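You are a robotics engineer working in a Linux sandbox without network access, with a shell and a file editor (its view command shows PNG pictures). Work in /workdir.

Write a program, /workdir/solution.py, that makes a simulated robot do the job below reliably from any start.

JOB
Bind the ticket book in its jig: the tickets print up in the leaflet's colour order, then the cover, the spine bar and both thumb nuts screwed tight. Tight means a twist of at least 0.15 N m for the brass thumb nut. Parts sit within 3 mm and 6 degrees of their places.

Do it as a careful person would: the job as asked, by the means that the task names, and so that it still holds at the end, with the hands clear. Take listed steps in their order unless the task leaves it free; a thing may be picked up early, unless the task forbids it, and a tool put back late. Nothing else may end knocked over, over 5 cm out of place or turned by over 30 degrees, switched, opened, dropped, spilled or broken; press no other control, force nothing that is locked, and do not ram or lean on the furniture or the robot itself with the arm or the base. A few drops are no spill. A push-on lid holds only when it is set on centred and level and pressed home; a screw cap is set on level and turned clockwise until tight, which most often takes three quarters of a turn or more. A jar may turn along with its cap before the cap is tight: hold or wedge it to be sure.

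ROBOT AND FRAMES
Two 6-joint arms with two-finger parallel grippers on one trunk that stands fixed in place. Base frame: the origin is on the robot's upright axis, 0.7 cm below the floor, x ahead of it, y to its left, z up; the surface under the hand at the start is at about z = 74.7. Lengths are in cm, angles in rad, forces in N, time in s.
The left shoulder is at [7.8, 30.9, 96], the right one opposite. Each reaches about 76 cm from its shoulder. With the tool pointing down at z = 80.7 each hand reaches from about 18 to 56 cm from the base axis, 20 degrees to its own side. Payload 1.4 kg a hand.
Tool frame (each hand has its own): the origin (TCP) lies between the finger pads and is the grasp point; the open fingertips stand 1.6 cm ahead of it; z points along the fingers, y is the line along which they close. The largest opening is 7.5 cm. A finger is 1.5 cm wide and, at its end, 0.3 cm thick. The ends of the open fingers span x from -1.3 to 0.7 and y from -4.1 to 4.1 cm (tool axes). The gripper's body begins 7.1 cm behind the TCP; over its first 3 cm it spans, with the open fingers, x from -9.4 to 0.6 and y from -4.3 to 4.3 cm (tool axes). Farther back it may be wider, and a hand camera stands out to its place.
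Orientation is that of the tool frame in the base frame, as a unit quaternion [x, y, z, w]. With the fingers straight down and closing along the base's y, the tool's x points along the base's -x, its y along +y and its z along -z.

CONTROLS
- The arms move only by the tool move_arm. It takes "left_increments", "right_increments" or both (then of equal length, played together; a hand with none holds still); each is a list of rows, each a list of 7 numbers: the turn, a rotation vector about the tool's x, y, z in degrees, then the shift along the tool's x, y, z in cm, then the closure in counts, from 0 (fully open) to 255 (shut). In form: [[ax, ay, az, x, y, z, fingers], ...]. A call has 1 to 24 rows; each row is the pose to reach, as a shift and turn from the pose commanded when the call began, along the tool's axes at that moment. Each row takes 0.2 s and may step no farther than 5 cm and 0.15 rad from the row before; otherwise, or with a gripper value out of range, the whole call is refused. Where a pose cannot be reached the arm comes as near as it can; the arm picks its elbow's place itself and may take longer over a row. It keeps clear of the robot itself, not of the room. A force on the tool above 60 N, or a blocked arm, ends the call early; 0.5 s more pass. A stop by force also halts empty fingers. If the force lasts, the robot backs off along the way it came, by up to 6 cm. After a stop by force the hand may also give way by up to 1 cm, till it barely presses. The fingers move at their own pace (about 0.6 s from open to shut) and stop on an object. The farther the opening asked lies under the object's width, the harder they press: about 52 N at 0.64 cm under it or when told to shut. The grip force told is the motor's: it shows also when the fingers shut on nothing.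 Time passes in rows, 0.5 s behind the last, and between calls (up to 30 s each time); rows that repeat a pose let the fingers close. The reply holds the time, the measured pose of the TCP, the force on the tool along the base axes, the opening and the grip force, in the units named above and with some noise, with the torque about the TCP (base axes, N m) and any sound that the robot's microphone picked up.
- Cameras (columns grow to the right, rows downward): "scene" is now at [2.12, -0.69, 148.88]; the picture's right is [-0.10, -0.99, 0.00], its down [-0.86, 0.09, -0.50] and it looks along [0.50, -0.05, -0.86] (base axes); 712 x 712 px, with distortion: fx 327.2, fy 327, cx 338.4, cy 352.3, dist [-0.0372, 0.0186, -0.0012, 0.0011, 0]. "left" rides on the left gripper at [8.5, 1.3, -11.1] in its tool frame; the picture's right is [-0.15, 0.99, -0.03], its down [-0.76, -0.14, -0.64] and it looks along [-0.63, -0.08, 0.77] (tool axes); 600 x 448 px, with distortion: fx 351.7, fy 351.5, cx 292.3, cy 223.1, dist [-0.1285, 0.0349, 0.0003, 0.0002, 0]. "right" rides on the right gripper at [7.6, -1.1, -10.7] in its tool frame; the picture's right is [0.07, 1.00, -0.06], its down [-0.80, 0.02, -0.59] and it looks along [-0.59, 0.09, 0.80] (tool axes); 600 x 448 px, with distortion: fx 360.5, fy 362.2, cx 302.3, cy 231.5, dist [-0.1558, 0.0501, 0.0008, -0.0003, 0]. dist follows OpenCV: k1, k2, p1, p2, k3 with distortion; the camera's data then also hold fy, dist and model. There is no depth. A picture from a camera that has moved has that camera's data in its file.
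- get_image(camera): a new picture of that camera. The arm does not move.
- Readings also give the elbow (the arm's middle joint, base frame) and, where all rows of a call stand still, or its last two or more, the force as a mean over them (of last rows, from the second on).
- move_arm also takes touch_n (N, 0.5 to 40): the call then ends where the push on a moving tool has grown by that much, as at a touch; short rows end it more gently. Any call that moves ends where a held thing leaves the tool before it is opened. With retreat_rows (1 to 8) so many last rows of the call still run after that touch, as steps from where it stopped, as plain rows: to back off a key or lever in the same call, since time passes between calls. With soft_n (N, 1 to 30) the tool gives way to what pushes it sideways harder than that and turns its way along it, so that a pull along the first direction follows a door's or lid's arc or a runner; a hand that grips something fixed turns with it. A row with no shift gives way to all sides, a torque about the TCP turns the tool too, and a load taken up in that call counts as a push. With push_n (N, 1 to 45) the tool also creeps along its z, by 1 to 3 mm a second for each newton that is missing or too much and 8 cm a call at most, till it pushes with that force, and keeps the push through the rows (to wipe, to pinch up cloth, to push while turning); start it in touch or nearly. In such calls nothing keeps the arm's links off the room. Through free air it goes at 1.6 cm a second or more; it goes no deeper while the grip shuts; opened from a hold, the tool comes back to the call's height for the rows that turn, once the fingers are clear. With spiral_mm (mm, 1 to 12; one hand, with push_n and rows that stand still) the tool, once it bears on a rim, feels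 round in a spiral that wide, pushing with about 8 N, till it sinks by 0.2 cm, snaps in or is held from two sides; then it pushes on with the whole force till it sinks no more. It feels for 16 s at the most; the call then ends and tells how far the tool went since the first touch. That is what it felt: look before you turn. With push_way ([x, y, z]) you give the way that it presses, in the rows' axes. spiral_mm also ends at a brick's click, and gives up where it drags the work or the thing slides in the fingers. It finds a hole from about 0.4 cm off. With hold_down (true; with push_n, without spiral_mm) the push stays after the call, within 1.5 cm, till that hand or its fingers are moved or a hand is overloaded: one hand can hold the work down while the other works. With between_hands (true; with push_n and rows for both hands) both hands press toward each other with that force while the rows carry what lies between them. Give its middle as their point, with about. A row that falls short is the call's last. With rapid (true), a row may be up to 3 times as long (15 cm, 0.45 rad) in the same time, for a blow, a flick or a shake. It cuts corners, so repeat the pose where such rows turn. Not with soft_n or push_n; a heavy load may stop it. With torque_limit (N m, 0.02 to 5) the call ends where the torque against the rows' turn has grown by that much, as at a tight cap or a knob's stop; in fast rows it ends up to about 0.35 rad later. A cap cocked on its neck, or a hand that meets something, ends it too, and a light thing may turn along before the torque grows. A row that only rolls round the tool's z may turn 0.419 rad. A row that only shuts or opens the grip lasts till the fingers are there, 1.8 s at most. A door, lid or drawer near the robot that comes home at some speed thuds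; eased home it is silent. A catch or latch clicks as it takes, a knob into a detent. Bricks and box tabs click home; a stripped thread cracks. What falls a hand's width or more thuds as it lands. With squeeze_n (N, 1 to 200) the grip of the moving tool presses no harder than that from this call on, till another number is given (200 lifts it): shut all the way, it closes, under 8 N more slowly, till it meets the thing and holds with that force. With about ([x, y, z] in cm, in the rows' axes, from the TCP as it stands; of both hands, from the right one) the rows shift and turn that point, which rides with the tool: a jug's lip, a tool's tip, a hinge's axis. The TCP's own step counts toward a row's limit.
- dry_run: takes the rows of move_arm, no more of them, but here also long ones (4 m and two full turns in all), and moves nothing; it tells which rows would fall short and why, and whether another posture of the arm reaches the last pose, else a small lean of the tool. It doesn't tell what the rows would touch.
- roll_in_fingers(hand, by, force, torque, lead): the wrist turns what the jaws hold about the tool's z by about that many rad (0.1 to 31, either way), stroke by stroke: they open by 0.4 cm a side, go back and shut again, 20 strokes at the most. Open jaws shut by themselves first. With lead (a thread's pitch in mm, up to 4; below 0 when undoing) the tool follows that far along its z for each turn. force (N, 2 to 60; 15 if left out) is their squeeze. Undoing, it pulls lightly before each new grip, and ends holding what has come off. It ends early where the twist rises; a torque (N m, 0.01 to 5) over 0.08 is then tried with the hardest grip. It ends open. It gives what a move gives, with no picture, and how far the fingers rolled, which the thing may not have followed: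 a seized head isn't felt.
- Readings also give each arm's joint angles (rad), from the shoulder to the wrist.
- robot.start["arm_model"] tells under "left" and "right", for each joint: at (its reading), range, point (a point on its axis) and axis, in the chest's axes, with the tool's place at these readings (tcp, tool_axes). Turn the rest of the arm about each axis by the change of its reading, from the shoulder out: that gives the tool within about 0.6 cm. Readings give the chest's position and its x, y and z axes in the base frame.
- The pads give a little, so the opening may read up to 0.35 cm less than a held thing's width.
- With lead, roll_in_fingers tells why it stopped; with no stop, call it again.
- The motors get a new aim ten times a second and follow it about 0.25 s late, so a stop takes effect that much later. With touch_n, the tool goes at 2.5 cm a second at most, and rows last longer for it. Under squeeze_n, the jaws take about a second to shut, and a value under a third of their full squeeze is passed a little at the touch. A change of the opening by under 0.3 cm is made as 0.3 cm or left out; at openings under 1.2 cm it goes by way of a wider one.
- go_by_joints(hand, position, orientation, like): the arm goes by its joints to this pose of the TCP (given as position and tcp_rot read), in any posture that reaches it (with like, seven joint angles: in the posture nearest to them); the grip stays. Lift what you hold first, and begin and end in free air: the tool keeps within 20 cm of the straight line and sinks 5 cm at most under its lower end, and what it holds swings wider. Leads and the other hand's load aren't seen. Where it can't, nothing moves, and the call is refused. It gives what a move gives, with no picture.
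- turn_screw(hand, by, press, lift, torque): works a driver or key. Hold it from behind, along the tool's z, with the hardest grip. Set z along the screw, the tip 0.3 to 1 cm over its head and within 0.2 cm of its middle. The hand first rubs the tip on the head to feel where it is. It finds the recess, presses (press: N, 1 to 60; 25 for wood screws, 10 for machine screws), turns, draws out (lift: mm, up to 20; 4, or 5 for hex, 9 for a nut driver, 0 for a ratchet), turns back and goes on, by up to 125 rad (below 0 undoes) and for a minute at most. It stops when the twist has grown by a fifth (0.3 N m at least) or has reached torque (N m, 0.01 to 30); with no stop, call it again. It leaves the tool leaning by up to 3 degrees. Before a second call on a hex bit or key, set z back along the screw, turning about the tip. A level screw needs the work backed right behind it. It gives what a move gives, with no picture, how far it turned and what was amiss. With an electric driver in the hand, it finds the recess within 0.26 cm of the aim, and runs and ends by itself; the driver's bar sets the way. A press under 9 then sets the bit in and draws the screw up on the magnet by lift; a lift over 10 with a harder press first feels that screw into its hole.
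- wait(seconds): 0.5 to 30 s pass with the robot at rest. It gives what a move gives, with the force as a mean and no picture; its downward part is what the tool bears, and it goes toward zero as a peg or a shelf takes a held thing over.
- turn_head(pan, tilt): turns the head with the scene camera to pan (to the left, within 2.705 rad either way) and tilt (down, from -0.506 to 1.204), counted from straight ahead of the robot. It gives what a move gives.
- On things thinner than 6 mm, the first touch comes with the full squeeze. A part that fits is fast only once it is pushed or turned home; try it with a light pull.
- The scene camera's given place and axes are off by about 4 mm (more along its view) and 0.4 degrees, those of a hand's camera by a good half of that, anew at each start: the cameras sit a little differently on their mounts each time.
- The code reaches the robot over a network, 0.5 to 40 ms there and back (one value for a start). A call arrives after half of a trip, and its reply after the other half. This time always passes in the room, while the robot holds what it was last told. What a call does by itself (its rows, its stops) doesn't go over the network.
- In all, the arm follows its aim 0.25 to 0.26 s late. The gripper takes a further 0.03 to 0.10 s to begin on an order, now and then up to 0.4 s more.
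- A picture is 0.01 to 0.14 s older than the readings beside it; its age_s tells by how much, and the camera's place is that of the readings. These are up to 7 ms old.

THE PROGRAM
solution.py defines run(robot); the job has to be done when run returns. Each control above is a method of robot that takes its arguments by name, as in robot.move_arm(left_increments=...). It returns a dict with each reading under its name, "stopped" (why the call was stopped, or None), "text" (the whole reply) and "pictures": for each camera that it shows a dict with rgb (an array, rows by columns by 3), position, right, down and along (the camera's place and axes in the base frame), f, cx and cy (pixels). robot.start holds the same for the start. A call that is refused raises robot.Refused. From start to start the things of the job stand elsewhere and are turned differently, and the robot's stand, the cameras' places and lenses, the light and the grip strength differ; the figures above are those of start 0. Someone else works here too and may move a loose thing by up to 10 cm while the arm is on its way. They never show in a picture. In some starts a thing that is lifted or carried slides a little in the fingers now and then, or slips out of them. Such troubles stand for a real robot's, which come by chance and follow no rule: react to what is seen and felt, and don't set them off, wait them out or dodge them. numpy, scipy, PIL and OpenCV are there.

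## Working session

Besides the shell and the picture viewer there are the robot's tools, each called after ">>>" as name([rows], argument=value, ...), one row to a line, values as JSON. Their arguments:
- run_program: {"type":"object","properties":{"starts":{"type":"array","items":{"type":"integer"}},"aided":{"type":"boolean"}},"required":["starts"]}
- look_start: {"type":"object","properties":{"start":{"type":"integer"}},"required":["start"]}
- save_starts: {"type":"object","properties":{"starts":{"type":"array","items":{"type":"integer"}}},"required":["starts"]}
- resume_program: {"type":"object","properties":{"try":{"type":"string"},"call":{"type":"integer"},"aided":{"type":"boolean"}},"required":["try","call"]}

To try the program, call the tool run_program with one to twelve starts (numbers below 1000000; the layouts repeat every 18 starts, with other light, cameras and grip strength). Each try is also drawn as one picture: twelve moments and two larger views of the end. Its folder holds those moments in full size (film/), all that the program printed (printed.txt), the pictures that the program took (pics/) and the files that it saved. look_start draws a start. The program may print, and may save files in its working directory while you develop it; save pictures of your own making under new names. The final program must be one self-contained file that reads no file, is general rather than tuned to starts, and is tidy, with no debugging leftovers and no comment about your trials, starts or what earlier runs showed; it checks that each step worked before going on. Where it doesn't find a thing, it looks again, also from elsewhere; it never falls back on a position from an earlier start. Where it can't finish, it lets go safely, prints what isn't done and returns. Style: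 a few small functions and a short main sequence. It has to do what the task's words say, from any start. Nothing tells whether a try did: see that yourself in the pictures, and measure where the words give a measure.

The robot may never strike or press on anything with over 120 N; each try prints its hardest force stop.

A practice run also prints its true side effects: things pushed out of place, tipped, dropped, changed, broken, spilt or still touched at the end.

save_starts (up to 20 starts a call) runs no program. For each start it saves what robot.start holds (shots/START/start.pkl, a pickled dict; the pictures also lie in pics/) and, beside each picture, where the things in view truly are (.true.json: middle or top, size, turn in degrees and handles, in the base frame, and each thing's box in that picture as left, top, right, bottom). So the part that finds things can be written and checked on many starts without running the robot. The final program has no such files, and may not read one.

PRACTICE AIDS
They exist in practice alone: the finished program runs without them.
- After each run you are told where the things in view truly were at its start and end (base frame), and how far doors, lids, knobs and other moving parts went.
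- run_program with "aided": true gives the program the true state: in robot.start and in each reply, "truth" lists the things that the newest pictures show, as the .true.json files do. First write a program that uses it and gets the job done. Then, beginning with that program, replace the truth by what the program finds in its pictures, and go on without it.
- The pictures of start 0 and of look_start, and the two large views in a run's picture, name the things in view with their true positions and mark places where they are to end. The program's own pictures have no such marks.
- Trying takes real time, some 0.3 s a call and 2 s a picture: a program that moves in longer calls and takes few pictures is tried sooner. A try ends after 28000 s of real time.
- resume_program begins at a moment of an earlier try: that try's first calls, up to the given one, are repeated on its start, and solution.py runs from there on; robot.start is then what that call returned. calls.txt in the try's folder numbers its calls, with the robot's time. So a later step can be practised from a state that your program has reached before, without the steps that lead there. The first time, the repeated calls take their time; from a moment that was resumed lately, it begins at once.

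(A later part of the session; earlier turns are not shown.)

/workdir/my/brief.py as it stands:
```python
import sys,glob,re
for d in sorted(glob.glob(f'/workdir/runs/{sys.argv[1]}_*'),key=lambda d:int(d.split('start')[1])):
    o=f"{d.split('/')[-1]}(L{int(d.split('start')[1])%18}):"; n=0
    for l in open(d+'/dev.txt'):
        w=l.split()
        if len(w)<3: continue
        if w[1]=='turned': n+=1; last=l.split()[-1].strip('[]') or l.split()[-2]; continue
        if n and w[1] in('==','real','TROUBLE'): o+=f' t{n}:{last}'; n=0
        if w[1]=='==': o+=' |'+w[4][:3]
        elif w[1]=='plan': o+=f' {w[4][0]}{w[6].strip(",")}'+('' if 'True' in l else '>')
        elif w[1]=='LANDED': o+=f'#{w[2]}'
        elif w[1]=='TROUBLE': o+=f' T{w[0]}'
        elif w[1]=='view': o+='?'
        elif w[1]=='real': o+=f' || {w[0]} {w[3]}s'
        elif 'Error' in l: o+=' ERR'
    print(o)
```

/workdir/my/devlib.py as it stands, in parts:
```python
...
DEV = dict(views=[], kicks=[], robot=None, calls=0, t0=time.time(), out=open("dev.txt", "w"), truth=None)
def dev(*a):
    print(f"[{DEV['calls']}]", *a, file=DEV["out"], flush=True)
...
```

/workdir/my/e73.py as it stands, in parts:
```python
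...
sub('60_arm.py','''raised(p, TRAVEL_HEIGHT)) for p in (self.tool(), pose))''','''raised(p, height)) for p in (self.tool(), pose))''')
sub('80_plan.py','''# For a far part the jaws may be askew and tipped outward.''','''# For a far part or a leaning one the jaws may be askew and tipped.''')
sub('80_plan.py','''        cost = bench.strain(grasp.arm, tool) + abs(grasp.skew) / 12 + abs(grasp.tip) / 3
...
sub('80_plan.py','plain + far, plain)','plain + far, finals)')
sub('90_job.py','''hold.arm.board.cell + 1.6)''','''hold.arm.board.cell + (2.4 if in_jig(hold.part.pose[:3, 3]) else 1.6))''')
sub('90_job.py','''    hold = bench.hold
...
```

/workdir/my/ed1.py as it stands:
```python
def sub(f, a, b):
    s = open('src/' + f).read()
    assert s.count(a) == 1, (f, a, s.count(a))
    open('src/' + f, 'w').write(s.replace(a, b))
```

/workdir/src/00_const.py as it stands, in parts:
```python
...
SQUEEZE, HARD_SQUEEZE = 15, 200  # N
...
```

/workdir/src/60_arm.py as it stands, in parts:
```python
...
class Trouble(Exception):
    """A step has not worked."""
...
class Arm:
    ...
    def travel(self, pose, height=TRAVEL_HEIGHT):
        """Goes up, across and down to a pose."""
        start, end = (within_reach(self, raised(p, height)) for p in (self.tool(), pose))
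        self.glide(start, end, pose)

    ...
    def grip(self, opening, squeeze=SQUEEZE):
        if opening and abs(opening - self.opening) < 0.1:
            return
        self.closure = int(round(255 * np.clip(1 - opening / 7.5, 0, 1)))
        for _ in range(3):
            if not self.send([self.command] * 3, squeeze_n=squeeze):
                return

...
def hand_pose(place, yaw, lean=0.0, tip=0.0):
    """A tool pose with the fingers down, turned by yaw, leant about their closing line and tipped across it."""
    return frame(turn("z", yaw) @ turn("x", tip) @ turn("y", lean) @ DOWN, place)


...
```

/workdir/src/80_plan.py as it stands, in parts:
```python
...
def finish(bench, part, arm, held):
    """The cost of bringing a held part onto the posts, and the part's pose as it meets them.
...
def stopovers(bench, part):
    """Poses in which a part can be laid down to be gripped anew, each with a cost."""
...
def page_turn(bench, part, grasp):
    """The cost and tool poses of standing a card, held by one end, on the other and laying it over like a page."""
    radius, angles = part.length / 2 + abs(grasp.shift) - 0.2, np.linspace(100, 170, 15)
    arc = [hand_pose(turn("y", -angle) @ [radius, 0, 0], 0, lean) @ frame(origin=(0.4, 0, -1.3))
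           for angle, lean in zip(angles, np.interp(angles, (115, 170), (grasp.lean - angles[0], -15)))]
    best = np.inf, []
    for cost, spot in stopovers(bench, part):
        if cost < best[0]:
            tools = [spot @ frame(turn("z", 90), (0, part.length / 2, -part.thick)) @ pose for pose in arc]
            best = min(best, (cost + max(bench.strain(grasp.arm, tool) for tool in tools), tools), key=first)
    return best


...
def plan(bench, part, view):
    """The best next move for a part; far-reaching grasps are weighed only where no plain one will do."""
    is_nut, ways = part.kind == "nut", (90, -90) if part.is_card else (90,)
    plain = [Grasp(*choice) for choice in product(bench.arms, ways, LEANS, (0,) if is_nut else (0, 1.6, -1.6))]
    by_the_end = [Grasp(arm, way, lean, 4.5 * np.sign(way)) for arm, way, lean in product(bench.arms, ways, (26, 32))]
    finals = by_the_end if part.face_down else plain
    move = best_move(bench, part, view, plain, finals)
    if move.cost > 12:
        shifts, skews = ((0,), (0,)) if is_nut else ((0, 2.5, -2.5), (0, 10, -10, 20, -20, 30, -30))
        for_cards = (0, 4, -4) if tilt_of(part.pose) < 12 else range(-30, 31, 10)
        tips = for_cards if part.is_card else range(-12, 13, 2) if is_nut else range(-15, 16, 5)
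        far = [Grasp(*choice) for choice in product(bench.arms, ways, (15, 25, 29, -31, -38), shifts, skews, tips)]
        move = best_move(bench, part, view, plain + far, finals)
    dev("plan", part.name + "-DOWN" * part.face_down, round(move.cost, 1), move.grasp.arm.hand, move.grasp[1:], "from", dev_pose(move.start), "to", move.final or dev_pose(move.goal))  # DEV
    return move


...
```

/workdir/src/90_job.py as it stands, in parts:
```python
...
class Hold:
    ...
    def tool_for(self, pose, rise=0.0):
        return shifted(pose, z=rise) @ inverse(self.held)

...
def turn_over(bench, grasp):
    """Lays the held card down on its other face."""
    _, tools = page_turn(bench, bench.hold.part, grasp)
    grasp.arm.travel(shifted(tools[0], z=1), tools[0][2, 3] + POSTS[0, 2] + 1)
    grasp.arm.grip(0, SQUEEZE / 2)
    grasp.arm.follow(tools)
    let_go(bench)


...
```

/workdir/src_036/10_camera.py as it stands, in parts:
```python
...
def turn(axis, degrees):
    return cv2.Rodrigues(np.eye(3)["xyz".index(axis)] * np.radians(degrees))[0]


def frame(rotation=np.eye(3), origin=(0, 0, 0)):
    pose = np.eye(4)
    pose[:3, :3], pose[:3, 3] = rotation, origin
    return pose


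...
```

```bash
cd /workdir; for s in 58 66; do echo S$s; grep -h "plan \|TROUBLE\|spy\|arc\|really\|Error" runs/038_start$s/dev.txt | grep -v "eased" | sed 's/np.float64//g; s/the held thing.*//; s/tilt 0.0//g; s/array//g; s/[][(),]//g; s/  */ /g' | cut -c1-130 > /tmp/o$s; done; head -24 /tmp/o58; echo; tail -36 /tmp/o66
```

```text
S58
S66
54 really down: False
54 plan red-DOWN 8.6 left -90 -5 0 0 0 from 7.49 16.42 1.00 yaw 167.8 to -7.00 0.00 0.20 yaw 30.0 
84 really down: False
84 plan red-DOWN 4.6 right 90 32 4.5 0 0 from -6.98 0.13 0.20 yaw 30.8 to True
118 arc -11. 4.13 10.05 -11. -4.15 1.77 held -0.62 -0. 1.54
119 spy lifted pad -9.33 3.77 3.08 33 -7.46 0.04 2.89 2.74 3.04 5.03 0.5 0.3 -0.4
123 spy over pad -10.84 4.35 11.39 68 -11.13 5.81 7.48 1.54 13.14 5.03 -0.1 -0.5 0.5
127 spy 3 pad -11.17 2.48 9.73 68 -11.49 4.34 5.85 0.14 11.44 5.05 -1.3 0.6 2.8
130 spy 6 pad -10.67 0.85 9.49 61 -10.85 3.07 5.75 0.14 11.14 5.05 0.1 -0.7 1.2
132 spy 9 pad -10.12 -1.42 7.53 46 -10.76 2.16 4.83 0.14 9.34 5.14 -0.8 0.0 3.0
134 spy 12 pad -10.93 -3.17 4.38 30 -12.15 1.81 3.2 0.14 6.14 5.12 -0.2 -1.3 -0.2
136 spy 15 pad -10.87 -4.02 1.76 16 -12.73 1.45 1.77 0.04 3.44 5.08 -0.1 -0.3 0.5
140 spy gone pad -10.89 -4.08 4.77 16 -12.72 1.34 0.24 0.14 0.34 6.69 -0.3 -0.4 0.0
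147 really down: True
147 plan red-DOWN 4.7 right -90 32 -4.5 0 0 from -12.34 1.36 0.20 yaw 18.2 to True
162 arc -11. 4.13 10.05 -11. -4.15 1.77 held -0.54 -0.01 1.6 
163 spy lifted pad -10.83 -3. 3.5 33 -12.72 1.34 3.3 3.14 3.34 5.03 -0.6 0.2 -0.5
168 spy over pad -10.35 3.95 11.48 67 -10.77 5.23 7.27 1.34 12.84 5.03 -0.4 0.9 0.5
172 spy 3 pad -10.96 2.52 9.9 68 -11.39 4.35 5.85 0.14 11.44 5.05 -2.7 0.9 1.6
175 spy 6 pad -10.49 0.8 9.61 62 -10.84 2.97 5.75 0.14 11.04 5.05 0.3 -0.6 1.2
177 spy 9 pad -10.14 -1.35 7.36 46 -10.7 2.58 4.62 0.14 8.94 5.05 1.2 0.3 1.1
179 spy 12 pad -10.79 -3.06 4.46 30 -11.5 2.39 3.1 0.14 5.94 5.05 -1.7 -0.9 -0.2
181 spy 15 pad -10.88 -3.89 1.79 16 -11.7 2.37 1.67 0.14 3.14 5.05 -1.3 -0.9 -0.2
185 spy gone pad -10.9 -4.11 4.9 16 -11.68 2.17 0.24 0.14 0.34 6.66 0.1 -0.5 0.1

94 really down: True
94 plan red-DOWN 15.2 left -90 32 -4.5 0 0 from -10.19 11.38 0.64 yaw -0.4 tilt 6.4 to True
107 arc -11. 4.87 10.05 -11. 13.15 1.77 held -0.51 -0.01 1.32
108 spy lifted pad -10.13 7.02 3.51 32 -9.74 11.4 3.63 2.9 3.9 4.77 0.3 -0.6 0.2
112 spy over pad -10.69 4.95 11.14 67 -10.35 4.06 6.72 0.9 11.8 4.77 -0.2 0.1 0.4
116 spy 3 pad -11.02 6.31 10.09 69 -10.72 4.83 5.98 0.1 11. 4.77 -1.3 -1.7 1.1
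118 TROUBLE stopped in row 5 left hand: 
125 really down: False
125 plan red-DOWN 15.9 right -90 32 -4.5 0 0 from -12.98 6.55 0.20 yaw 30.7 to True
158 TROUBLE the red isn't between the fingers
166 plan red 1.8 left -90 5 -1.6 0 0 from -13.19 6.97 0.20 yaw 33.6 to True
228 really down: False
228 plan cover-DOWN 13.0 right 90 32 4.5 0 0 from 7.99 -16.16 1.05 yaw -176.6 to True
241 arc -11. 13.21 10.14 -11. 4.86 1.79 held -0.28 0. 0.98
242 spy lifted pad 7.92 -20.71 2.99 31 7.85 -16.22 3.31 3. 3.3 5.03 -0.3 0.8 -0.7
246 spy over pad -10.47 13.14 12.21 68 -10.36 13.26 7.37 1.3 12.4 5.03 -0.2 -0.6 0.1
250 spy 3 pad -10.71 12.28 10.8 70 -10.72 12.75 5.98 0.1 11.2 5.03 0.1 1.9 1.0
253 spy 6 pad -10.76 10.27 10.04 62 -10.7 11.46 5.66 0.1 10.4 5.03 -0.2 -1.2 0.8
255 spy 9 pad -10.76 7.61 7.55 46 -10.58 10.06 4.48 0.1 8.2 5.0 -0.8 -0.3 0.2
257 TROUBLE stopped in row 5 right hand: 
270 really down: True
270 plan cover-DOWN 19.0 left -90 32 -4.5 0 0 from -10.63 9.83 0.25 yaw 6.9 to True
298 arc -7. -4.21 10.14 -7. 4.14 1.79 held -1.03 0. 1.38
299 spy lifted pad -10.09 5.67 3.42 34 -10.29 9.62 3.1 2.7 3. 5.0 0.7 -0.2 0.8
303 spy over pad -6.47 -4.39 11.52 67 -6.1 -5.86 7.58 1.6 12.6 5.0 0.0 0.3 0.0
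307 spy 3 pad -6.57 -2.82 10.32 69 -6.13 -4.68 6.62 0.8 11.6 5.03 -0.4 -1.2 0.9
309 spy 6 pad -6.7 -0.58 8.94 60 -6.27 -3.6 5.87 0.8 10.3 5.0 1.3 -0.3 0.8
311 spy 9 pad -7.08 1.81 6.56 45 -6.54 -2.83 4.7 0.6 8.2 5.0 -1.6 0.5 0.2
313 spy 12 pad -7.07 3.21 4.34 30 -6.42 -2.63 3.52 0.5 6. 4.96 -1.2 0.4 -1.1
315 spy 15 pad -7.03 3.99 1.73 16 -6.2 -2.64 2.03 0.4 3.4 4.96 -0.8 -0.6 0.0
319 spy gone pad -7. 4.03 4.82 16 -6.09 -2.54 0.96 0.1 1.7 6.66 -0.9 0.8 0.2
326 really down: False
326 plan cover-DOWN 28.6 left -90 15 0 0 -10 from -6.38 -2.50 0.99 yaw 4.7 tilt 14.1 to -11.00 9.00 0.25 yaw -0.0 
 try: real_runspy
 if part.name == "cover": raise SystemError"done"
SystemError: done
```

```bash
cd /workdir; grep -h "really" /tmp/o58 | tr '\n' ' '; cat > my/e74.py <<'EOF'
from ed1 import sub
sub('80_plan.py','''    """The cost and tool poses of standing a card, held by one end, on the other and laying it over like a page."""
    radius, angles = part.length / 2 + abs(grasp.shift) - 0.2, np.linspace(100, 170, 15)
    arc = [hand_pose(turn("y", -angle) @ [radius, 0, 0], 0, lean) @ frame(origin=(0.4, 0, -1.3))
           for angle, lean in zip(angles, np.interp(angles, (115, 170), (grasp.lean - angles[0], -15)))]
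    best = np.inf, []
    for cost, spot in stopovers(bench, part):
''','''    """The cost and tool poses of standing a card, held by one end, on the other and leaning it over like a page."""
    arc = [hand_pose(turn("y", -angle) @ [part.length / 2 + abs(grasp.shift), 0, 0], 0, -65)
           @ frame(origin=(0.5, 0, -1.3)) for angle in range(95, 126, 5)]
    best = np.inf, []
    for cost, spot in stopovers(bench, part):
        cost += abs(spot[0, 3] + 6) / 3
''')
sub('90_job.py','''    grasp.arm.grip(0, SQUEEZE / 2)
''','')
EOF
PYTHONPATH=my python3 my/e74.py
cat > my/x7.py <<'EOF'

_land, _plan = land, plan
def plan(bench, part, view):
    if part.name in DEV.get("flip", ()) and not part.face_down and not getattr(part, "was_down", 0): dev("forcing"); part.face_down = True
    elif part.face_down: part.was_down = True
    return _plan(bench, part, view)
def land(bench):
    part = bench.hold.part
    if part.name not in DEV.get("flip", ()) and not getattr(part, "dropped", 0):
        part.dropped = 1
        hold = bench.hold; arm = hold.arm
        rng = np.random.default_rng(int(abs(arm.q[0]) * 1e6))
        _, goal = finish(bench, part, arm, hold.held)
        real, rows = arm.robot.move_arm, []
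        arm.play = lambda path, **o: rows.extend(path)
        arm.travel(hold.tool_for(goal, 1.6)); del arm.play
        left = [int(len(rows) * rng.uniform(0.55, 1.0)) - 1]
        dev("DROP at row", left[0], "of", len(rows))
        wide = 160 if not part.is_card else 20
        class R:
            def __getattr__(s, n): return getattr(bench.robot, n)
            def move_arm(s, **k):
                for row in k[arm.hand + "_increments"]:
                    left[0] -= 1
                    if left[0] < 0: row[6] = arm.closure = wide
                return real(**k)
        arm.robot = R()
        try: arm.travel(hold.tool_for(goal, 1.6))
        finally: arm.robot = bench.robot
        raise Trouble("drop")
    return _land(bench)
def screw(bench, nut, twist=0): pass
def print(*a): pass
EOF
my/exp.sh "most=25,flip=('yellow','cover')" my/x7.py
```

```text
54 really down: False 84 really down: False 147 really down: True 255 really down: False 300 really down: False 336 really down: False 
```

>>> run_program(starts=[66,55,56,60,62,64], aided=true)

```text
start 66: the program crashed; ended at 0 s after 0 calls; force stops 0; side effects: none; picture: runs/039_start66/film.png
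truly, at the start (base frame, cm): red gift ticket middle [37.2, -17.0, 76.0], turned -82.0 degrees; orange gift ticket middle [44.7, 41.9, 76.0], turned -89.0 degrees; yellow gift ticket middle [33.3, 41.1, 76.0], turned -92.0 degrees; green gift ticket middle [36.8, -3.1, 76.0], turned -51.0 degrees; blue gift ticket middle [48.8, -16.5, 76.0], turned -68.0 degrees; purple gift ticket middle [45.9, 27.3, 76.0], turned 102.0 degrees; pink gift ticket middle [34.4, 26.4, 76.0], turned 122.0 degrees; ticket book cover middle [48.4, -2.3, 76.1], turned 97.0 degrees; spine bar middle [33.0, 10.4, 75.6], turned -94.0 degrees; brass thumb nut middle [51.8, 24.1, 75.7], turned -54.0 degrees; brass thumb nut middle [26.3, 8.1, 75.7], turned 106.0 degrees; grey project board middle [39.9, 12.3, 75.4], turned -86.0 degrees; ticket book back middle [44.6, 12.6, 77.5], turned -86.0 degrees
truly, at the end (base frame, cm): red gift ticket middle [37.2, -17.0, 76.0], turned -82.0 degrees; orange gift ticket middle [44.7, 41.9, 76.0], turned -89.0 degrees; yellow gift ticket middle [33.3, 41.1, 76.0], turned -92.0 degrees; green gift ticket middle [36.8, -3.1, 76.0], turned -51.0 degrees; blue gift ticket middle [48.8, -16.5, 76.0], turned -68.0 degrees; purple gift ticket middle [45.9, 27.3, 76.0], turned 102.0 degrees; pink gift ticket middle [34.4, 26.4, 76.0], turned 122.0 degrees; ticket book cover middle [48.4, -2.3, 76.1], turned 97.0 degrees; spine bar middle [33.0, 10.4, 75.6], turned -94.0 degrees; brass thumb nut middle [51.8, 24.1, 75.7], turned -54.0 degrees; brass thumb nut middle [26.3, 8.1, 75.7], turned 106.0 degrees; grey project board middle [39.9, 12.3, 75.4], turned -86.0 degrees; ticket book back middle [44.6, 12.6, 77.5], turned -86.0 degrees
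Traceback (most recent call last):
  File "solution.py", line 1879, in run
    spy = dev_start(robot)
  File "solution.py", line 1851, in dev_start
    DEV["true_board"] = Board(*b["centre"][:2], b["foot_top_z"][0] + sc, b["yaw"] + 90, sc); dev("true board", DEV["true_board"].values, sc)
                                                                                             ~~~^^^^^^^^^^^^^^^^^^^^^^^^^^^^^^^^^^^^^^^^^^^^
  File "solution.py", line 1814, in dev
    print(f"[{DEV['calls']}]", *a, file=DEV["out"], flush=True)
    ~~~~~^^^^^^^^^^^^^^^^^^^^^^^^^^^^^^^^^^^^^^^^^^^^^^^^^^^^^^
TypeError: print() got an unexpected keyword argument 'file'

start 55: the program crashed; ended at 0 s after 0 calls; force stops 0; side effects: none; picture: runs/039_start55/film.png
truly, at the start (base frame, cm): red gift ticket middle [31.0, -19.8, 76.3], turned 78.0 degrees; orange gift ticket middle [40.8, -35.6, 76.3], turned -95.0 degrees; yellow gift ticket middle [47.8, 24.7, 76.3], turned -74.0 degrees; green gift ticket middle [29.8, -34.6, 76.3], turned -85.0 degrees; blue gift ticket middle [35.4, 26.1, 76.3], turned -98.0 degrees; purple gift ticket middle [46.1, 10.1, 76.3], turned 96.0 degrees; pink gift ticket middle [34.2, 11.7, 76.3], turned 83.0 degrees; ticket book cover middle [42.9, -21.1, 76.3], turned -90.0 degrees; spine bar middle [22.4, -22.2, 75.8], turned -112.0 degrees; brass thumb nut middle [53.1, 2.5, 75.9], turned 91.0 degrees; brass thumb nut middle [51.5, -8.0, 75.9], turned -148.0 degrees; grey project board middle [36.9, -4.8, 75.6], turned -96.0 degrees; ticket book back middle [41.7, -5.3, 77.8], turned -96.0 degrees
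truly, at the end (base frame, cm): red gift ticket middle [31.0, -19.8, 76.3], turned 78.0 degrees; orange gift ticket middle [40.8, -35.6, 76.3], turned -95.0 degrees; yellow gift ticket middle [47.8, 24.7, 76.3], turned -74.0 degrees; green gift ticket middle [29.8, -34.6, 76.3], turned -85.0 degrees; blue gift ticket middle [35.4, 26.1, 76.3], turned -98.0 degrees; purple gift ticket middle [46.1, 10.1, 76.3], turned 96.0 degrees; pink gift ticket middle [34.2, 11.7, 76.3], turned 83.0 degrees; ticket book cover middle [42.9, -21.1, 76.3], turned -90.0 degrees; spine bar middle [22.4, -22.2, 75.8], turned -112.0 degrees; brass thumb nut middle [53.1, 2.5, 75.9], turned 91.0 degrees; brass thumb nut middle [51.5, -8.0, 75.9], turned -148.0 degrees; grey project board middle [36.9, -4.8, 75.6], turned -96.0 degrees; ticket book back middle [41.7, -5.3, 77.8], turned -96.0 degrees
Traceback (most recent call last):
  File "solution.py", line 1879, in run
    spy = dev_start(robot)
  File "solution.py", line 1851, in dev_start
    DEV["true_board"] = Board(*b["centre"][:2], b["foot_top_z"][0] + sc, b["yaw"] + 90, sc); dev("true board", DEV["true_board"].values, sc)
                                                                                             ~~~^^^^^^^^^^^^^^^^^^^^^^^^^^^^^^^^^^^^^^^^^^^^
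  File "solution.py", line 1814, in dev
    print(f"[{DEV['calls']}]", *a, file=DEV["out"], flush=True)
    ~~~~~^^^^^^^^^^^^^^^^^^^^^^^^^^^^^^^^^^^^^^^^^^^^^^^^^^^^^^
TypeError: print() got an unexpected keyword argument 'file'

start 56: the program crashed; ended at 0 s after 0 calls; force stops 0; side effects: none; picture: runs/039_start56/film.png
truly, at the start (base frame, cm): red gift ticket middle [38.2, -22.6, 76.5], turned -90.0 degrees; orange gift ticket middle [39.1, -8.7, 76.5], turned 88.0 degrees; yellow gift ticket middle [54.1, 20.4, 76.5], turned 91.0 degrees; green gift ticket middle [50.7, -9.9, 76.5], turned -102.0 degrees; blue gift ticket middle [48.9, -23.6, 76.5], turned 99.0 degrees; purple gift ticket middle [43.9, 36.7, 76.5], turned -115.0 degrees; pink gift ticket middle [55.6, 35.5, 76.5], turned -102.0 degrees; ticket book cover middle [42.6, 21.9, 76.5], turned -89.0 degrees; spine bar middle [55.6, -11.3, 76.0], turned 76.0 degrees; brass thumb nut middle [39.3, 39.7, 76.1], turned 95.0 degrees; brass thumb nut middle [29.3, -28.6, 76.1], turned 120.0 degrees; grey project board middle [45.2, 6.2, 75.9], turned -96.0 degrees; ticket book back middle [50.0, 5.7, 78.0], turned -96.0 degrees
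truly, at the end (base frame, cm): red gift ticket middle [38.2, -22.6, 76.5], turned -90.0 degrees; orange gift ticket middle [39.1, -8.7, 76.5], turned 88.0 degrees; yellow gift ticket middle [54.1, 20.4, 76.5], turned 91.0 degrees; green gift ticket middle [50.7, -9.9, 76.5], turned -102.0 degrees; blue gift ticket middle [48.9, -23.6, 76.5], turned 99.0 degrees; purple gift ticket middle [43.9, 36.7, 76.5], turned -115.0 degrees; pink gift ticket middle [55.6, 35.5, 76.5], turned -102.0 degrees; ticket book cover middle [42.6, 21.9, 76.5], turned -89.0 degrees; spine bar middle [55.6, -11.3, 76.0], turned 76.0 degrees; brass thumb nut middle [39.3, 39.7, 76.1], turned 95.0 degrees; brass thumb nut middle [29.3, -28.6, 76.1], turned 120.0 degrees; grey project board middle [45.2, 6.2, 75.9], turned -96.0 degrees; ticket book back middle [50.0, 5.7, 78.0], turned -96.0 degrees
Traceback (most recent call last):
  File "solution.py", line 1879, in run
    spy = dev_start(robot)
  File "solution.py", line 1851, in dev_start
    DEV["true_board"] = Board(*b["centre"][:2], b["foot_top_z"][0] + sc, b["yaw"] + 90, sc); dev("true board", DEV["true_board"].values, sc)
                                                                                             ~~~^^^^^^^^^^^^^^^^^^^^^^^^^^^^^^^^^^^^^^^^^^^^
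  File "solution.py", line 1814, in dev
    print(f"[{DEV['calls']}]", *a, file=DEV["out"], flush=True)
    ~~~~~^^^^^^^^^^^^^^^^^^^^^^^^^^^^^^^^^^^^^^^^^^^^^^^^^^^^^^
TypeError: print() got an unexpected keyword argument 'file'

start 60: the program crashed; ended at 0 s after 0 calls; force stops 0; side effects: none; picture: runs/039_start60/film.png
truly, at the start (base frame, cm): red gift ticket middle [54.9, 35.4, 76.6], turned 85.0 degrees; orange gift ticket middle [42.7, 19.9, 76.6], turned 81.0 degrees; yellow gift ticket middle [45.0, -26.2, 76.7], turned 109.0 degrees; green gift ticket middle [44.2, -11.3, 76.7], turned 96.0 degrees; blue gift ticket middle [42.7, 34.3, 76.7], turned -105.0 degrees; purple gift ticket middle [56.8, -26.5, 76.7], turned -102.0 degrees; pink gift ticket middle [55.2, 20.5, 76.7], turned 69.0 degrees; ticket book cover middle [55.7, -10.9, 76.7], turned -107.0 degrees; spine bar middle [35.0, -8.0, 76.2], turned 97.0 degrees; brass thumb nut middle [48.3, -20.3, 76.3], turned -12.0 degrees; brass thumb nut middle [37.7, -25.2, 76.3], turned -167.0 degrees; grey project board middle [48.1, 4.3, 76.0], turned -88.0 degrees; ticket book back middle [53.1, 4.4, 78.2], turned -88.0 degrees
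truly, at the end (base frame, cm): red gift ticket middle [54.9, 35.4, 76.6], turned 85.0 degrees; orange gift ticket middle [42.7, 19.9, 76.6], turned 81.0 degrees; yellow gift ticket middle [45.0, -26.2, 76.7], turned 109.0 degrees; green gift ticket middle [44.2, -11.3, 76.7], turned 96.0 degrees; blue gift ticket middle [42.7, 34.3, 76.7], turned -105.0 degrees; purple gift ticket middle [56.8, -26.5, 76.7], turned -102.0 degrees; pink gift ticket middle [55.2, 20.5, 76.7], turned 69.0 degrees; ticket book cover middle [55.7, -10.9, 76.7], turned -107.0 degrees; spine bar middle [35.0, -8.0, 76.2], turned 97.0 degrees; brass thumb nut middle [48.3, -20.3, 76.3], turned -12.0 degrees; brass thumb nut middle [37.7, -25.2, 76.3], turned -167.0 degrees; grey project board middle [48.1, 4.3, 76.0], turned -88.0 degrees; ticket book back middle [53.1, 4.4, 78.2], turned -88.0 degrees
Traceback (most recent call last):
  File "solution.py", line 1879, in run
    spy = dev_start(robot)
  File "solution.py", line 1851, in dev_start
    DEV["true_board"] = Board(*b["centre"][:2], b["foot_top_z"][0] + sc, b["yaw"] + 90, sc); dev("true board", DEV["true_board"].values, sc)
                                                                                             ~~~^^^^^^^^^^^^^^^^^^^^^^^^^^^^^^^^^^^^^^^^^^^^
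  File "solution.py", line 1814, in dev
    print(f"[{DEV['calls']}]", *a, file=DEV["out"], flush=True)
    ~~~~~^^^^^^^^^^^^^^^^^^^^^^^^^^^^^^^^^^^^^^^^^^^^^^^^^^^^^^
TypeError: print() got an unexpected keyword argument 'file'

start 62: the program crashed; ended at 0 s after 0 calls; force stops 0; side effects: none; picture: runs/039_start62/film.png
truly, at the start (base frame, cm): red gift ticket middle [48.3, 30.5, 74.8], turned -104.0 degrees; orange gift ticket middle [37.8, 14.7, 74.8], turned -110.0 degrees; yellow gift ticket middle [36.7, 29.6, 74.8], turned -73.0 degrees; green gift ticket middle [50.9, -14.6, 74.8], turned -72.0 degrees; blue gift ticket middle [39.8, -15.2, 74.8], turned -101.0 degrees; purple gift ticket middle [49.6, 16.2, 74.8], turned 99.0 degrees; pink gift ticket middle [40.3, -30.1, 74.8], turned 73.0 degrees; ticket book cover middle [51.4, -29.6, 74.9], turned -91.0 degrees; spine bar middle [26.3, 5.6, 74.1], turned -69.0 degrees; brass thumb nut middle [29.4, 21.9, 74.4], turned -158.0 degrees; brass thumb nut middle [56.5, -13.0, 74.4], turned 50.0 degrees; grey project board middle [43.0, 0.1, 74.2], turned -87.0 degrees; ticket book back middle [47.8, 0.3, 76.4], turned -87.0 degrees
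truly, at the end (base frame, cm): red gift ticket middle [48.3, 30.5, 74.8], turned -104.0 degrees; orange gift ticket middle [37.8, 14.7, 74.8], turned -110.0 degrees; yellow gift ticket middle [36.7, 29.6, 74.8], turned -73.0 degrees; green gift ticket middle [50.9, -14.6, 74.8], turned -72.0 degrees; blue gift ticket middle [39.8, -15.2, 74.8], turned -101.0 degrees; purple gift ticket middle [49.6, 16.2, 74.8], turned 99.0 degrees; pink gift ticket middle [40.3, -30.1, 74.8], turned 73.0 degrees; ticket book cover middle [51.4, -29.6, 74.9], turned -91.0 degrees; spine bar middle [26.3, 5.6, 74.1], turned -69.0 degrees; brass thumb nut middle [29.4, 21.9, 74.4], turned -158.0 degrees; brass thumb nut middle [56.5, -13.0, 74.4], turned 50.0 degrees; grey project board middle [43.0, 0.1, 74.2], turned -87.0 degrees; ticket book back middle [47.8, 0.3, 76.4], turned -87.0 degrees
Traceback (most recent call last):
  File "solution.py", line 1879, in run
    spy = dev_start(robot)
  File "solution.py", line 1851, in dev_start
    DEV["true_board"] = Board(*b["centre"][:2], b["foot_top_z"][0] + sc, b["yaw"] + 90, sc); dev("true board", DEV["true_board"].values, sc)
                                                                                             ~~~^^^^^^^^^^^^^^^^^^^^^^^^^^^^^^^^^^^^^^^^^^^^
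  File "solution.py", line 1814, in dev
    print(f"[{DEV['calls']}]", *a, file=DEV["out"], flush=True)
    ~~~~~^^^^^^^^^^^^^^^^^^^^^^^^^^^^^^^^^^^^^^^^^^^^^^^^^^^^^^
TypeError: print() got an unexpected keyword argument 'file'

start 64: the program crashed; ended at 0 s after 0 calls; force stops 0; side effects: none; picture: runs/039_start64/film.png
truly, at the start (base frame, cm): red gift ticket middle [43.5, 42.1, 76.5], turned 68.0 degrees; orange gift ticket middle [37.6, -2.5, 76.5], turned 118.0 degrees; yellow gift ticket middle [45.0, 28.5, 76.5], turned 112.0 degrees; green gift ticket middle [48.0, -0.9, 76.5], turned 94.0 degrees; blue gift ticket middle [39.2, -16.5, 76.5], turned 119.0 degrees; purple gift ticket middle [49.3, -14.8, 76.5], turned -105.0 degrees; pink gift ticket middle [32.4, 41.0, 76.5], turned 95.0 degrees; ticket book cover middle [34.7, 26.9, 76.5], turned 81.0 degrees; spine bar middle [32.3, 12.0, 76.0], turned 80.0 degrees; brass thumb nut middle [32.2, -8.8, 76.1], turned 170.0 degrees; brass thumb nut middle [36.1, 16.8, 76.1], turned -40.0 degrees; grey project board middle [40.0, 12.9, 75.9], turned -84.0 degrees; ticket book back middle [44.5, 13.4, 78.0], turned -84.0 degrees
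truly, at the end (base frame, cm): red gift ticket middle [43.5, 42.1, 76.5], turned 68.0 degrees; orange gift ticket middle [37.6, -2.5, 76.5], turned 118.0 degrees; yellow gift ticket middle [45.0, 28.5, 76.5], turned 112.0 degrees; green gift ticket middle [48.0, -0.9, 76.5], turned 94.0 degrees; blue gift ticket middle [39.2, -16.5, 76.5], turned 119.0 degrees; purple gift ticket middle [49.3, -14.8, 76.5], turned -105.0 degrees; pink gift ticket middle [32.4, 41.0, 76.5], turned 95.0 degrees; ticket book cover middle [34.7, 26.9, 76.5], turned 81.0 degrees; spine bar middle [32.3, 12.0, 76.0], turned 80.0 degrees; brass thumb nut middle [32.2, -8.8, 76.1], turned 170.0 degrees; brass thumb nut middle [36.1, 16.8, 76.1], turned -40.0 degrees; grey project board middle [40.0, 12.9, 75.9], turned -84.0 degrees; ticket book back middle [44.5, 13.4, 78.0], turned -84.0 degrees
Traceback (most recent call last):
  File "solution.py", line 1879, in run
    spy = dev_start(robot)
  File "solution.py", line 1851, in dev_start
    DEV["true_board"] = Board(*b["centre"][:2], b["foot_top_z"][0] + sc, b["yaw"] + 90, sc); dev("true board", DEV["true_board"].values, sc)
                                                                                             ~~~^^^^^^^^^^^^^^^^^^^^^^^^^^^^^^^^^^^^^^^^^^^^
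  File "solution.py", line 1814, in dev
    print(f"[{DEV['calls']}]", *a, file=DEV["out"], flush=True)
    ~~~~~^^^^^^^^^^^^^^^^^^^^^^^^^^^^^^^^^^^^^^^^^^^^^^^^^^^^^^
TypeError: print() got an unexpected keyword argument 'file'
```

```bash
cd /workdir; python3 my/brief.py 039 | sed 's/np.float64//g'; for s in 66 55 56 60 62 64; do echo S$s $(grep -h "TROUBLE\|Error" runs/039_start$s/dev.txt | grep -v "TROUBLE drop" | sed 's/the held thing.*//; s/TROUBLE//' | cut -c1-70); done
```

```text
039_start55(L1):
039_start56(L2):
039_start60(L6):
039_start62(L8):
039_start64(L10):
039_start66(L12):
S66
S55
S56
S60
S62
S64
```

```bash
cd /workdir; sed -i 's/^def print(\*a): pass/_print = print\ndef print(*a, **k):\n    if k: _print(*a, **k)/' my/x7.py; tail -4 my/x7.py; sed -n '/^255/,$p' /tmp/o58 | head -30
```

```text
def screw(bench, nut, twist=0): pass
_print = print
def print(*a, **k):
    if k: _print(*a, **k)
255 really down: False
255 plan cover-DOWN 4.2 right 90 32 4.5 0 0 from 7.85 -31.16 1.05 yaw -3.9 to True
271 arc -3.35 2.11 10.14 -10.59 -2.07 1.79 held -0.27 0. 0.95
272 spy lifted pad 8.09 -26.79 3.27 31 7.64 -31.08 3.81 3.54 3.84 5.28 0.2 0.3 0.2
276 spy over pad -3.09 1.87 11.54 68 -2.87 2.16 7.17 1.14 12.94 5.28 0.3 0.0 -0.9
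280 spy 3 pad -4.49 1.24 10.39 69 -4.14 1.62 6.05 0.14 11.74 5.29 -0.5 -0.6 4.1
283 spy 6 pad -5.64 0.86 10.48 63 -5.54 1.27 6.15 0.14 11.84 5.29 -0.1 -1.0 1.5
286 spy 9 pad -5.14 1.32 10.51 54 -5.36 1.49 6.15 0.14 11.94 5.29 0.4 -0.2 2.2
289 spy 12 pad -4.43 2.34 9.73 45 -4.92 2.25 6.15 0.14 11.94 5.31 -0.7 -0.8 0.5
292 spy 15 pad -3.19 3.32 7.2 35 -3.98 3.07 5.95 0.14 11.44 5.29 0.5 -0.1 0.8
296 spy gone pad -3.13 3.3 10.12 35 -2.64 3.92 1.26 0.14 2.24 6.88 1.1 -0.6 0.7
300 really down: False
300 plan cover-DOWN 8.5 right 90 5 0 0 0 from -2.27 3.78 1.20 yaw -61.6 tilt 9.3 to -7.00 0.00 0.25 yaw -60.0 
336 really down: False
336 plan cover-DOWN 4.7 left -90 32 -4.5 0 0 from -6.80 0.19 0.25 yaw -60.1 to True
357 arc -11. -4.21 10.14 -11. 4.14 1.79 held -0.42 -0.02 1.62
358 spy lifted pad -10.97 -1.87 2.77 33 -7.3 0.47 2.59 2.34 2.64 5.24 -0.2 -0.8 -1.0
362 spy over pad -10.82 -4.41 11.59 68 -11.18 -5.67 7.48 1.44 13.24 5.24 -0.5 -0.7 1.3
366 spy 3 pad -11.08 -2.62 10.08 68 -11.54 -4.17 6.05 0.14 11.74 5.24 -3.5 1.1 2.8
369 spy 6 pad -10.87 -1.11 9.73 62 -11.22 -3.21 5.85 0.14 11.34 5.25 0.4 0.5 1.0
372 spy 9 pad -10.38 0.49 8.68 48 -10.89 -2.46 5.34 0.14 10.44 5.31 -1.4 1.0 0.2
374 spy 12 pad -10.95 3.23 4.54 30 -12.09 -1.77 3.3 0.14 6.34 5.29 -2.3 2.3 0.2
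376 spy 15 pad -10.7 3.77 1.92 16 -12.39 -1.8 1.98 0.14 3.74 5.26 -1.4 0.5 0.2
380 spy gone pad -10.78 4. 4.54 16 -12.41 -1.7 0.24 0.14 0.34 6.87 -1.2 0.2 1.0
 try: real_runspy
 if part.name == "cover": raise SystemError"done"
SystemError: done
```

```bash
cd /workdir; cat > my/e75.py <<'EOF'
from ed1 import sub
sub('80_plan.py','0, 0], 0, -65)','0, 0], 0, -72)')
sub('80_plan.py','range(95, 126, 5)','range(100, 116, 3)')
sub('80_plan.py','ways, (26, 32))','ways, (29, 32))')
EOF
PYTHONPATH=my python3 my/e75.py; my/exp.sh "most=25,flip=('yellow','cover')" my/x7.py; python3 - <<'EOF'
import runpy,io
g=runpy.run_path('/workdir/solution.py'); g['DEV'].update(calls=0,out=io.StringIO()); g['dev']('ok'); print(g['DEV']['out'].getvalue())
EOF
```

```text
[0] ok
```

>>> run_program(starts=[66,55,56,60,62,64], aided=true)

```text
start 66: the program ran to its end; ended at 611 s after 481 calls; force stops 0; side effects: none; picture: runs/040_start66/film.png
truly, at the start (base frame, cm): red gift ticket middle [37.2, -17.0, 76.0], turned -82.0 degrees; orange gift ticket middle [44.7, 41.9, 76.0], turned -89.0 degrees; yellow gift ticket middle [33.3, 41.1, 76.0], turned -92.0 degrees; green gift ticket middle [36.8, -3.1, 76.0], turned -51.0 degrees; blue gift ticket middle [48.8, -16.5, 76.0], turned -68.0 degrees; purple gift ticket middle [45.9, 27.3, 76.0], turned 102.0 degrees; pink gift ticket middle [34.4, 26.4, 76.0], turned 122.0 degrees; ticket book cover middle [48.4, -2.3, 76.1], turned 97.0 degrees; spine bar middle [33.0, 10.4, 75.6], turned -94.0 degrees; brass thumb nut middle [51.8, 24.1, 75.7], turned -54.0 degrees; brass thumb nut middle [26.3, 8.1, 75.7], turned 106.0 degrees; grey project board middle [39.9, 12.3, 75.4], turned -86.0 degrees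; ticket book back middle [44.6, 12.6, 77.5], turned -86.0 degrees
truly, at the end (base frame, cm): red gift ticket middle [44.6, 12.6, 76.3], turned -86.0 degrees; orange gift ticket middle [44.5, 12.7, 76.5], turned -86.0 degrees; yellow gift ticket middle [33.3, 41.1, 76.0], turned -92.0 degrees; green gift ticket middle [36.8, -3.1, 76.0], turned -51.0 degrees; blue gift ticket middle [48.8, -16.5, 76.0], turned -68.0 degrees; purple gift ticket middle [45.9, 27.3, 76.0], turned 102.0 degrees; pink gift ticket middle [34.4, 26.4, 76.0], turned 122.0 degrees; ticket book cover middle [48.4, -2.3, 76.1], turned 97.0 degrees; spine bar middle [33.2, 10.4, 75.6], turned -94.0 degrees; brass thumb nut middle [51.9, 24.1, 75.7], turned -54.0 degrees; brass thumb nut middle [26.3, 8.1, 75.7], turned 106.0 degrees; grey project board middle [39.9, 12.3, 75.4], turned -86.0 degrees; ticket book back middle [44.5, 12.6, 77.5], turned -86.0 degrees

start 55: the program ran to its end; ended at 3954 s after 5034 calls; force stops 0; side effects: none; picture: runs/040_start55/film.png
truly, at the start (base frame, cm): red gift ticket middle [31.0, -19.8, 76.3], turned 78.0 degrees; orange gift ticket middle [40.8, -35.6, 76.3], turned -95.0 degrees; yellow gift ticket middle [47.8, 24.7, 76.3], turned -74.0 degrees; green gift ticket middle [29.8, -34.6, 76.3], turned -85.0 degrees; blue gift ticket middle [35.4, 26.1, 76.3], turned -98.0 degrees; purple gift ticket middle [46.1, 10.1, 76.3], turned 96.0 degrees; pink gift ticket middle [34.2, 11.7, 76.3], turned 83.0 degrees; ticket book cover middle [42.9, -21.1, 76.3], turned -90.0 degrees; spine bar middle [22.4, -22.2, 75.8], turned -112.0 degrees; brass thumb nut middle [53.1, 2.5, 75.9], turned 91.0 degrees; brass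 thumb nut middle [51.5, -8.0, 75.9], turned -148.0 degrees; grey project board middle [36.9, -4.8, 75.6], turned -96.0 degrees; ticket book back middle [41.7, -5.3, 77.8], turned -96.0 degrees
truly, at the end (base frame, cm): blue gift ticket middle [41.8, -5.3, 77.5], turned -96.0 degrees; purple gift ticket middle [40.7, -6.2, 77.3], turned 84.0 degrees; pink gift ticket middle [34.2, 11.7, 76.3], turned 83.0 degrees; ticket book cover middle [43.4, -21.3, 76.3], turned -98.0 degrees; spine bar middle [22.4, -22.2, 75.8], turned -112.0 degrees; brass thumb nut middle [53.1, 2.5, 75.9], turned 91.0 degrees; brass thumb nut middle [51.9, -8.0, 75.9], turned -152.0 degrees; ticket book back middle [41.8, -5.3, 77.8], turned -96.0 degrees; grey project board middle [36.9, -4.8, 75.6], turned -96.0 degrees; ticket book leaflet middle [70.1, -7.2, 87.7], turned -105.0 degrees

start 56: the program ran to its end; ended at 2613 s after 2205 calls; force stops 0; side effects: none; picture: runs/040_start56/film.png
truly, at the start (base frame, cm): red gift ticket middle [38.2, -22.6, 76.5], turned -90.0 degrees; orange gift ticket middle [39.1, -8.7, 76.5], turned 88.0 degrees; yellow gift ticket middle [54.1, 20.4, 76.5], turned 91.0 degrees; green gift ticket middle [50.7, -9.9, 76.5], turned -102.0 degrees; blue gift ticket middle [48.9, -23.6, 76.5], turned 99.0 degrees; purple gift ticket middle [43.9, 36.7, 76.5], turned -115.0 degrees; pink gift ticket middle [55.6, 35.5, 76.5], turned -102.0 degrees; ticket book cover middle [42.6, 21.9, 76.5], turned -89.0 degrees; spine bar middle [55.6, -11.3, 76.0], turned 76.0 degrees; brass thumb nut middle [39.3, 39.7, 76.1], turned 95.0 degrees; brass thumb nut middle [29.3, -28.6, 76.1], turned 120.0 degrees; grey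 project board middle [45.2, 6.2, 75.9], turned -96.0 degrees; ticket book back middle [50.0, 5.7, 78.0], turned -96.0 degrees
truly, at the end (base frame, cm): red gift ticket middle [50.0, 5.7, 76.7], turned -96.0 degrees; orange gift ticket middle [50.0, 5.7, 76.9], turned -96.0 degrees; yellow gift ticket middle [50.0, 5.7, 77.1], turned -96.0 degrees; green gift ticket middle [50.0, 5.7, 77.3], turned -96.0 degrees; blue gift ticket middle [50.0, 5.7, 77.4], turned -96.0 degrees; purple gift ticket middle [50.0, 5.7, 77.6], turned -96.0 degrees; pink gift ticket middle [50.0, 5.7, 77.8], turned -96.0 degrees; ticket book cover middle [50.0, 5.7, 78.0], turned -96.0 degrees; spine bar middle [51.8, 5.5, 78.5], turned 83.0 degrees; brass thumb nut middle [52.1, 9.0, 80.0], turned 134.0 degrees; brass thumb nut middle [51.4, 2.2, 80.0], turned 48.0 degrees

start 60: the program ran to its end; ended at 2029 s after 1683 calls; force stops 0; side effects: none; picture: runs/040_start60/film.png
truly, at the start (base frame, cm): red gift ticket middle [54.9, 35.4, 76.6], turned 85.0 degrees; orange gift ticket middle [42.7, 19.9, 76.6], turned 81.0 degrees; yellow gift ticket middle [45.0, -26.2, 76.7], turned 109.0 degrees; green gift ticket middle [44.2, -11.3, 76.7], turned 96.0 degrees; blue gift ticket middle [42.7, 34.3, 76.7], turned -105.0 degrees; purple gift ticket middle [56.8, -26.5, 76.7], turned -102.0 degrees; pink gift ticket middle [55.2, 20.5, 76.7], turned 69.0 degrees; ticket book cover middle [55.7, -10.9, 76.7], turned -107.0 degrees; spine bar middle [35.0, -8.0, 76.2], turned 97.0 degrees; brass thumb nut middle [48.3, -20.3, 76.3], turned -12.0 degrees; brass thumb nut middle [37.7, -25.2, 76.3], turned -167.0 degrees; grey project board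 middle [48.1, 4.3, 76.0], turned -88.0 degrees; ticket book back middle [53.1, 4.4, 78.2], turned -88.0 degrees
truly, at the end (base frame, cm): red gift ticket middle [53.0, 4.4, 76.9], turned -88.0 degrees; orange gift ticket middle [53.1, 4.4, 77.1], turned -88.0 degrees; yellow gift ticket middle [53.0, 4.3, 77.3], turned -88.0 degrees; green gift ticket middle [53.0, 4.3, 77.5], turned -88.0 degrees; blue gift ticket middle [53.0, 4.3, 77.6], turned -88.0 degrees; purple gift ticket middle [53.0, 4.4, 77.8], turned -88.0 degrees; pink gift ticket middle [53.0, 4.4, 78.0], turned -88.0 degrees; ticket book cover middle [53.0, 4.3, 78.2], turned -88.0 degrees; spine bar middle [54.9, 4.4, 78.8], turned 92.0 degrees; brass thumb nut middle [55.0, 0.9, 80.1], turned -1.0 degrees; brass thumb nut middle [54.8, 8.0, 80.1], turned 21.0 degrees

start 62: the program ran to its end; ended at 1357 s after 1020 calls; force stops 0; side effects: none; picture: runs/040_start62/film.png
truly, at the start (base frame, cm): red gift ticket middle [48.3, 30.5, 74.8], turned -104.0 degrees; orange gift ticket middle [37.8, 14.7, 74.8], turned -110.0 degrees; yellow gift ticket middle [36.7, 29.6, 74.8], turned -73.0 degrees; green gift ticket middle [50.9, -14.6, 74.8], turned -72.0 degrees; blue gift ticket middle [39.8, -15.2, 74.8], turned -101.0 degrees; purple gift ticket middle [49.6, 16.2, 74.8], turned 99.0 degrees; pink gift ticket middle [40.3, -30.1, 74.8], turned 73.0 degrees; ticket book cover middle [51.4, -29.6, 74.9], turned -91.0 degrees; spine bar middle [26.3, 5.6, 74.1], turned -69.0 degrees; brass thumb nut middle [29.4, 21.9, 74.4], turned -158.0 degrees; brass thumb nut middle [56.5, -13.0, 74.4], turned 50.0 degrees; grey project board middle [43.0,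 0.1, 74.2], turned -87.0 degrees; ticket book back middle [47.8, 0.3, 76.4], turned -87.0 degrees
truly, at the end (base frame, cm): red gift ticket middle [54.7, 13.2, 74.4], turned -87.0 degrees; orange gift ticket middle [37.7, 14.7, 74.8], turned -110.0 degrees; yellow gift ticket middle [36.7, 29.6, 74.8], turned -73.0 degrees; green gift ticket middle [50.9, -14.6, 74.8], turned -72.0 degrees; blue gift ticket middle [39.8, -15.2, 74.8], turned -101.0 degrees; purple gift ticket middle [50.8, 15.6, 74.8], turned 90.0 degrees; pink gift ticket middle [40.3, -30.1, 74.8], turned 73.0 degrees; ticket book cover middle [51.4, -29.6, 74.9], turned -91.0 degrees; spine bar middle [26.2, 5.6, 74.0], turned -70.0 degrees; brass thumb nut middle [29.4, 21.9, 74.4], turned -158.0 degrees; brass thumb nut middle [56.5, -13.0, 74.4], turned 50.0 degrees

start 64: the program ran to its end; ended at 502 s after 396 calls; force stops 0; side effects: none; picture: runs/040_start64/film.png
truly, at the start (base frame, cm): red gift ticket middle [43.5, 42.1, 76.5], turned 68.0 degrees; orange gift ticket middle [37.6, -2.5, 76.5], turned 118.0 degrees; yellow gift ticket middle [45.0, 28.5, 76.5], turned 112.0 degrees; green gift ticket middle [48.0, -0.9, 76.5], turned 94.0 degrees; blue gift ticket middle [39.2, -16.5, 76.5], turned 119.0 degrees; purple gift ticket middle [49.3, -14.8, 76.5], turned -105.0 degrees; pink gift ticket middle [32.4, 41.0, 76.5], turned 95.0 degrees; ticket book cover middle [34.7, 26.9, 76.5], turned 81.0 degrees; spine bar middle [32.3, 12.0, 76.0], turned 80.0 degrees; brass thumb nut middle [32.2, -8.8, 76.1], turned 170.0 degrees; brass thumb nut middle [36.1, 16.8, 76.1], turned -40.0 degrees; grey project board middle [40.0, 12.9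, 75.9], turned -84.0 degrees; ticket book back middle [44.5, 13.4, 78.0], turned -84.0 degrees
truly, at the end (base frame, cm): red gift ticket middle [44.5, 13.4, 76.7], turned -84.0 degrees; orange gift ticket middle [44.5, 13.5, 76.9], turned -84.0 degrees; yellow gift ticket middle [45.0, 28.5, 76.5], turned 112.0 degrees; green gift ticket middle [48.0, -0.9, 76.5], turned 94.0 degrees; blue gift ticket middle [39.2, -16.5, 76.5], turned 119.0 degrees; purple gift ticket middle [49.3, -14.8, 76.5], turned -105.0 degrees; pink gift ticket middle [32.4, 41.0, 76.5], turned 95.0 degrees; ticket book cover middle [35.3, 26.9, 76.5], turned 89.0 degrees; spine bar middle [32.4, 12.0, 76.0], turned 80.0 degrees; brass thumb nut middle [32.2, -8.8, 76.1], turned 170.0 degrees; brass thumb nut middle [36.1, 16.8, 76.1], turned -40.0 degrees; grey project board middle [40.0, 12.9, 75.9], turned -84.0 degrees; ticket book back middle [44.5, 13.4, 78.0], turned -84.0 degrees
```

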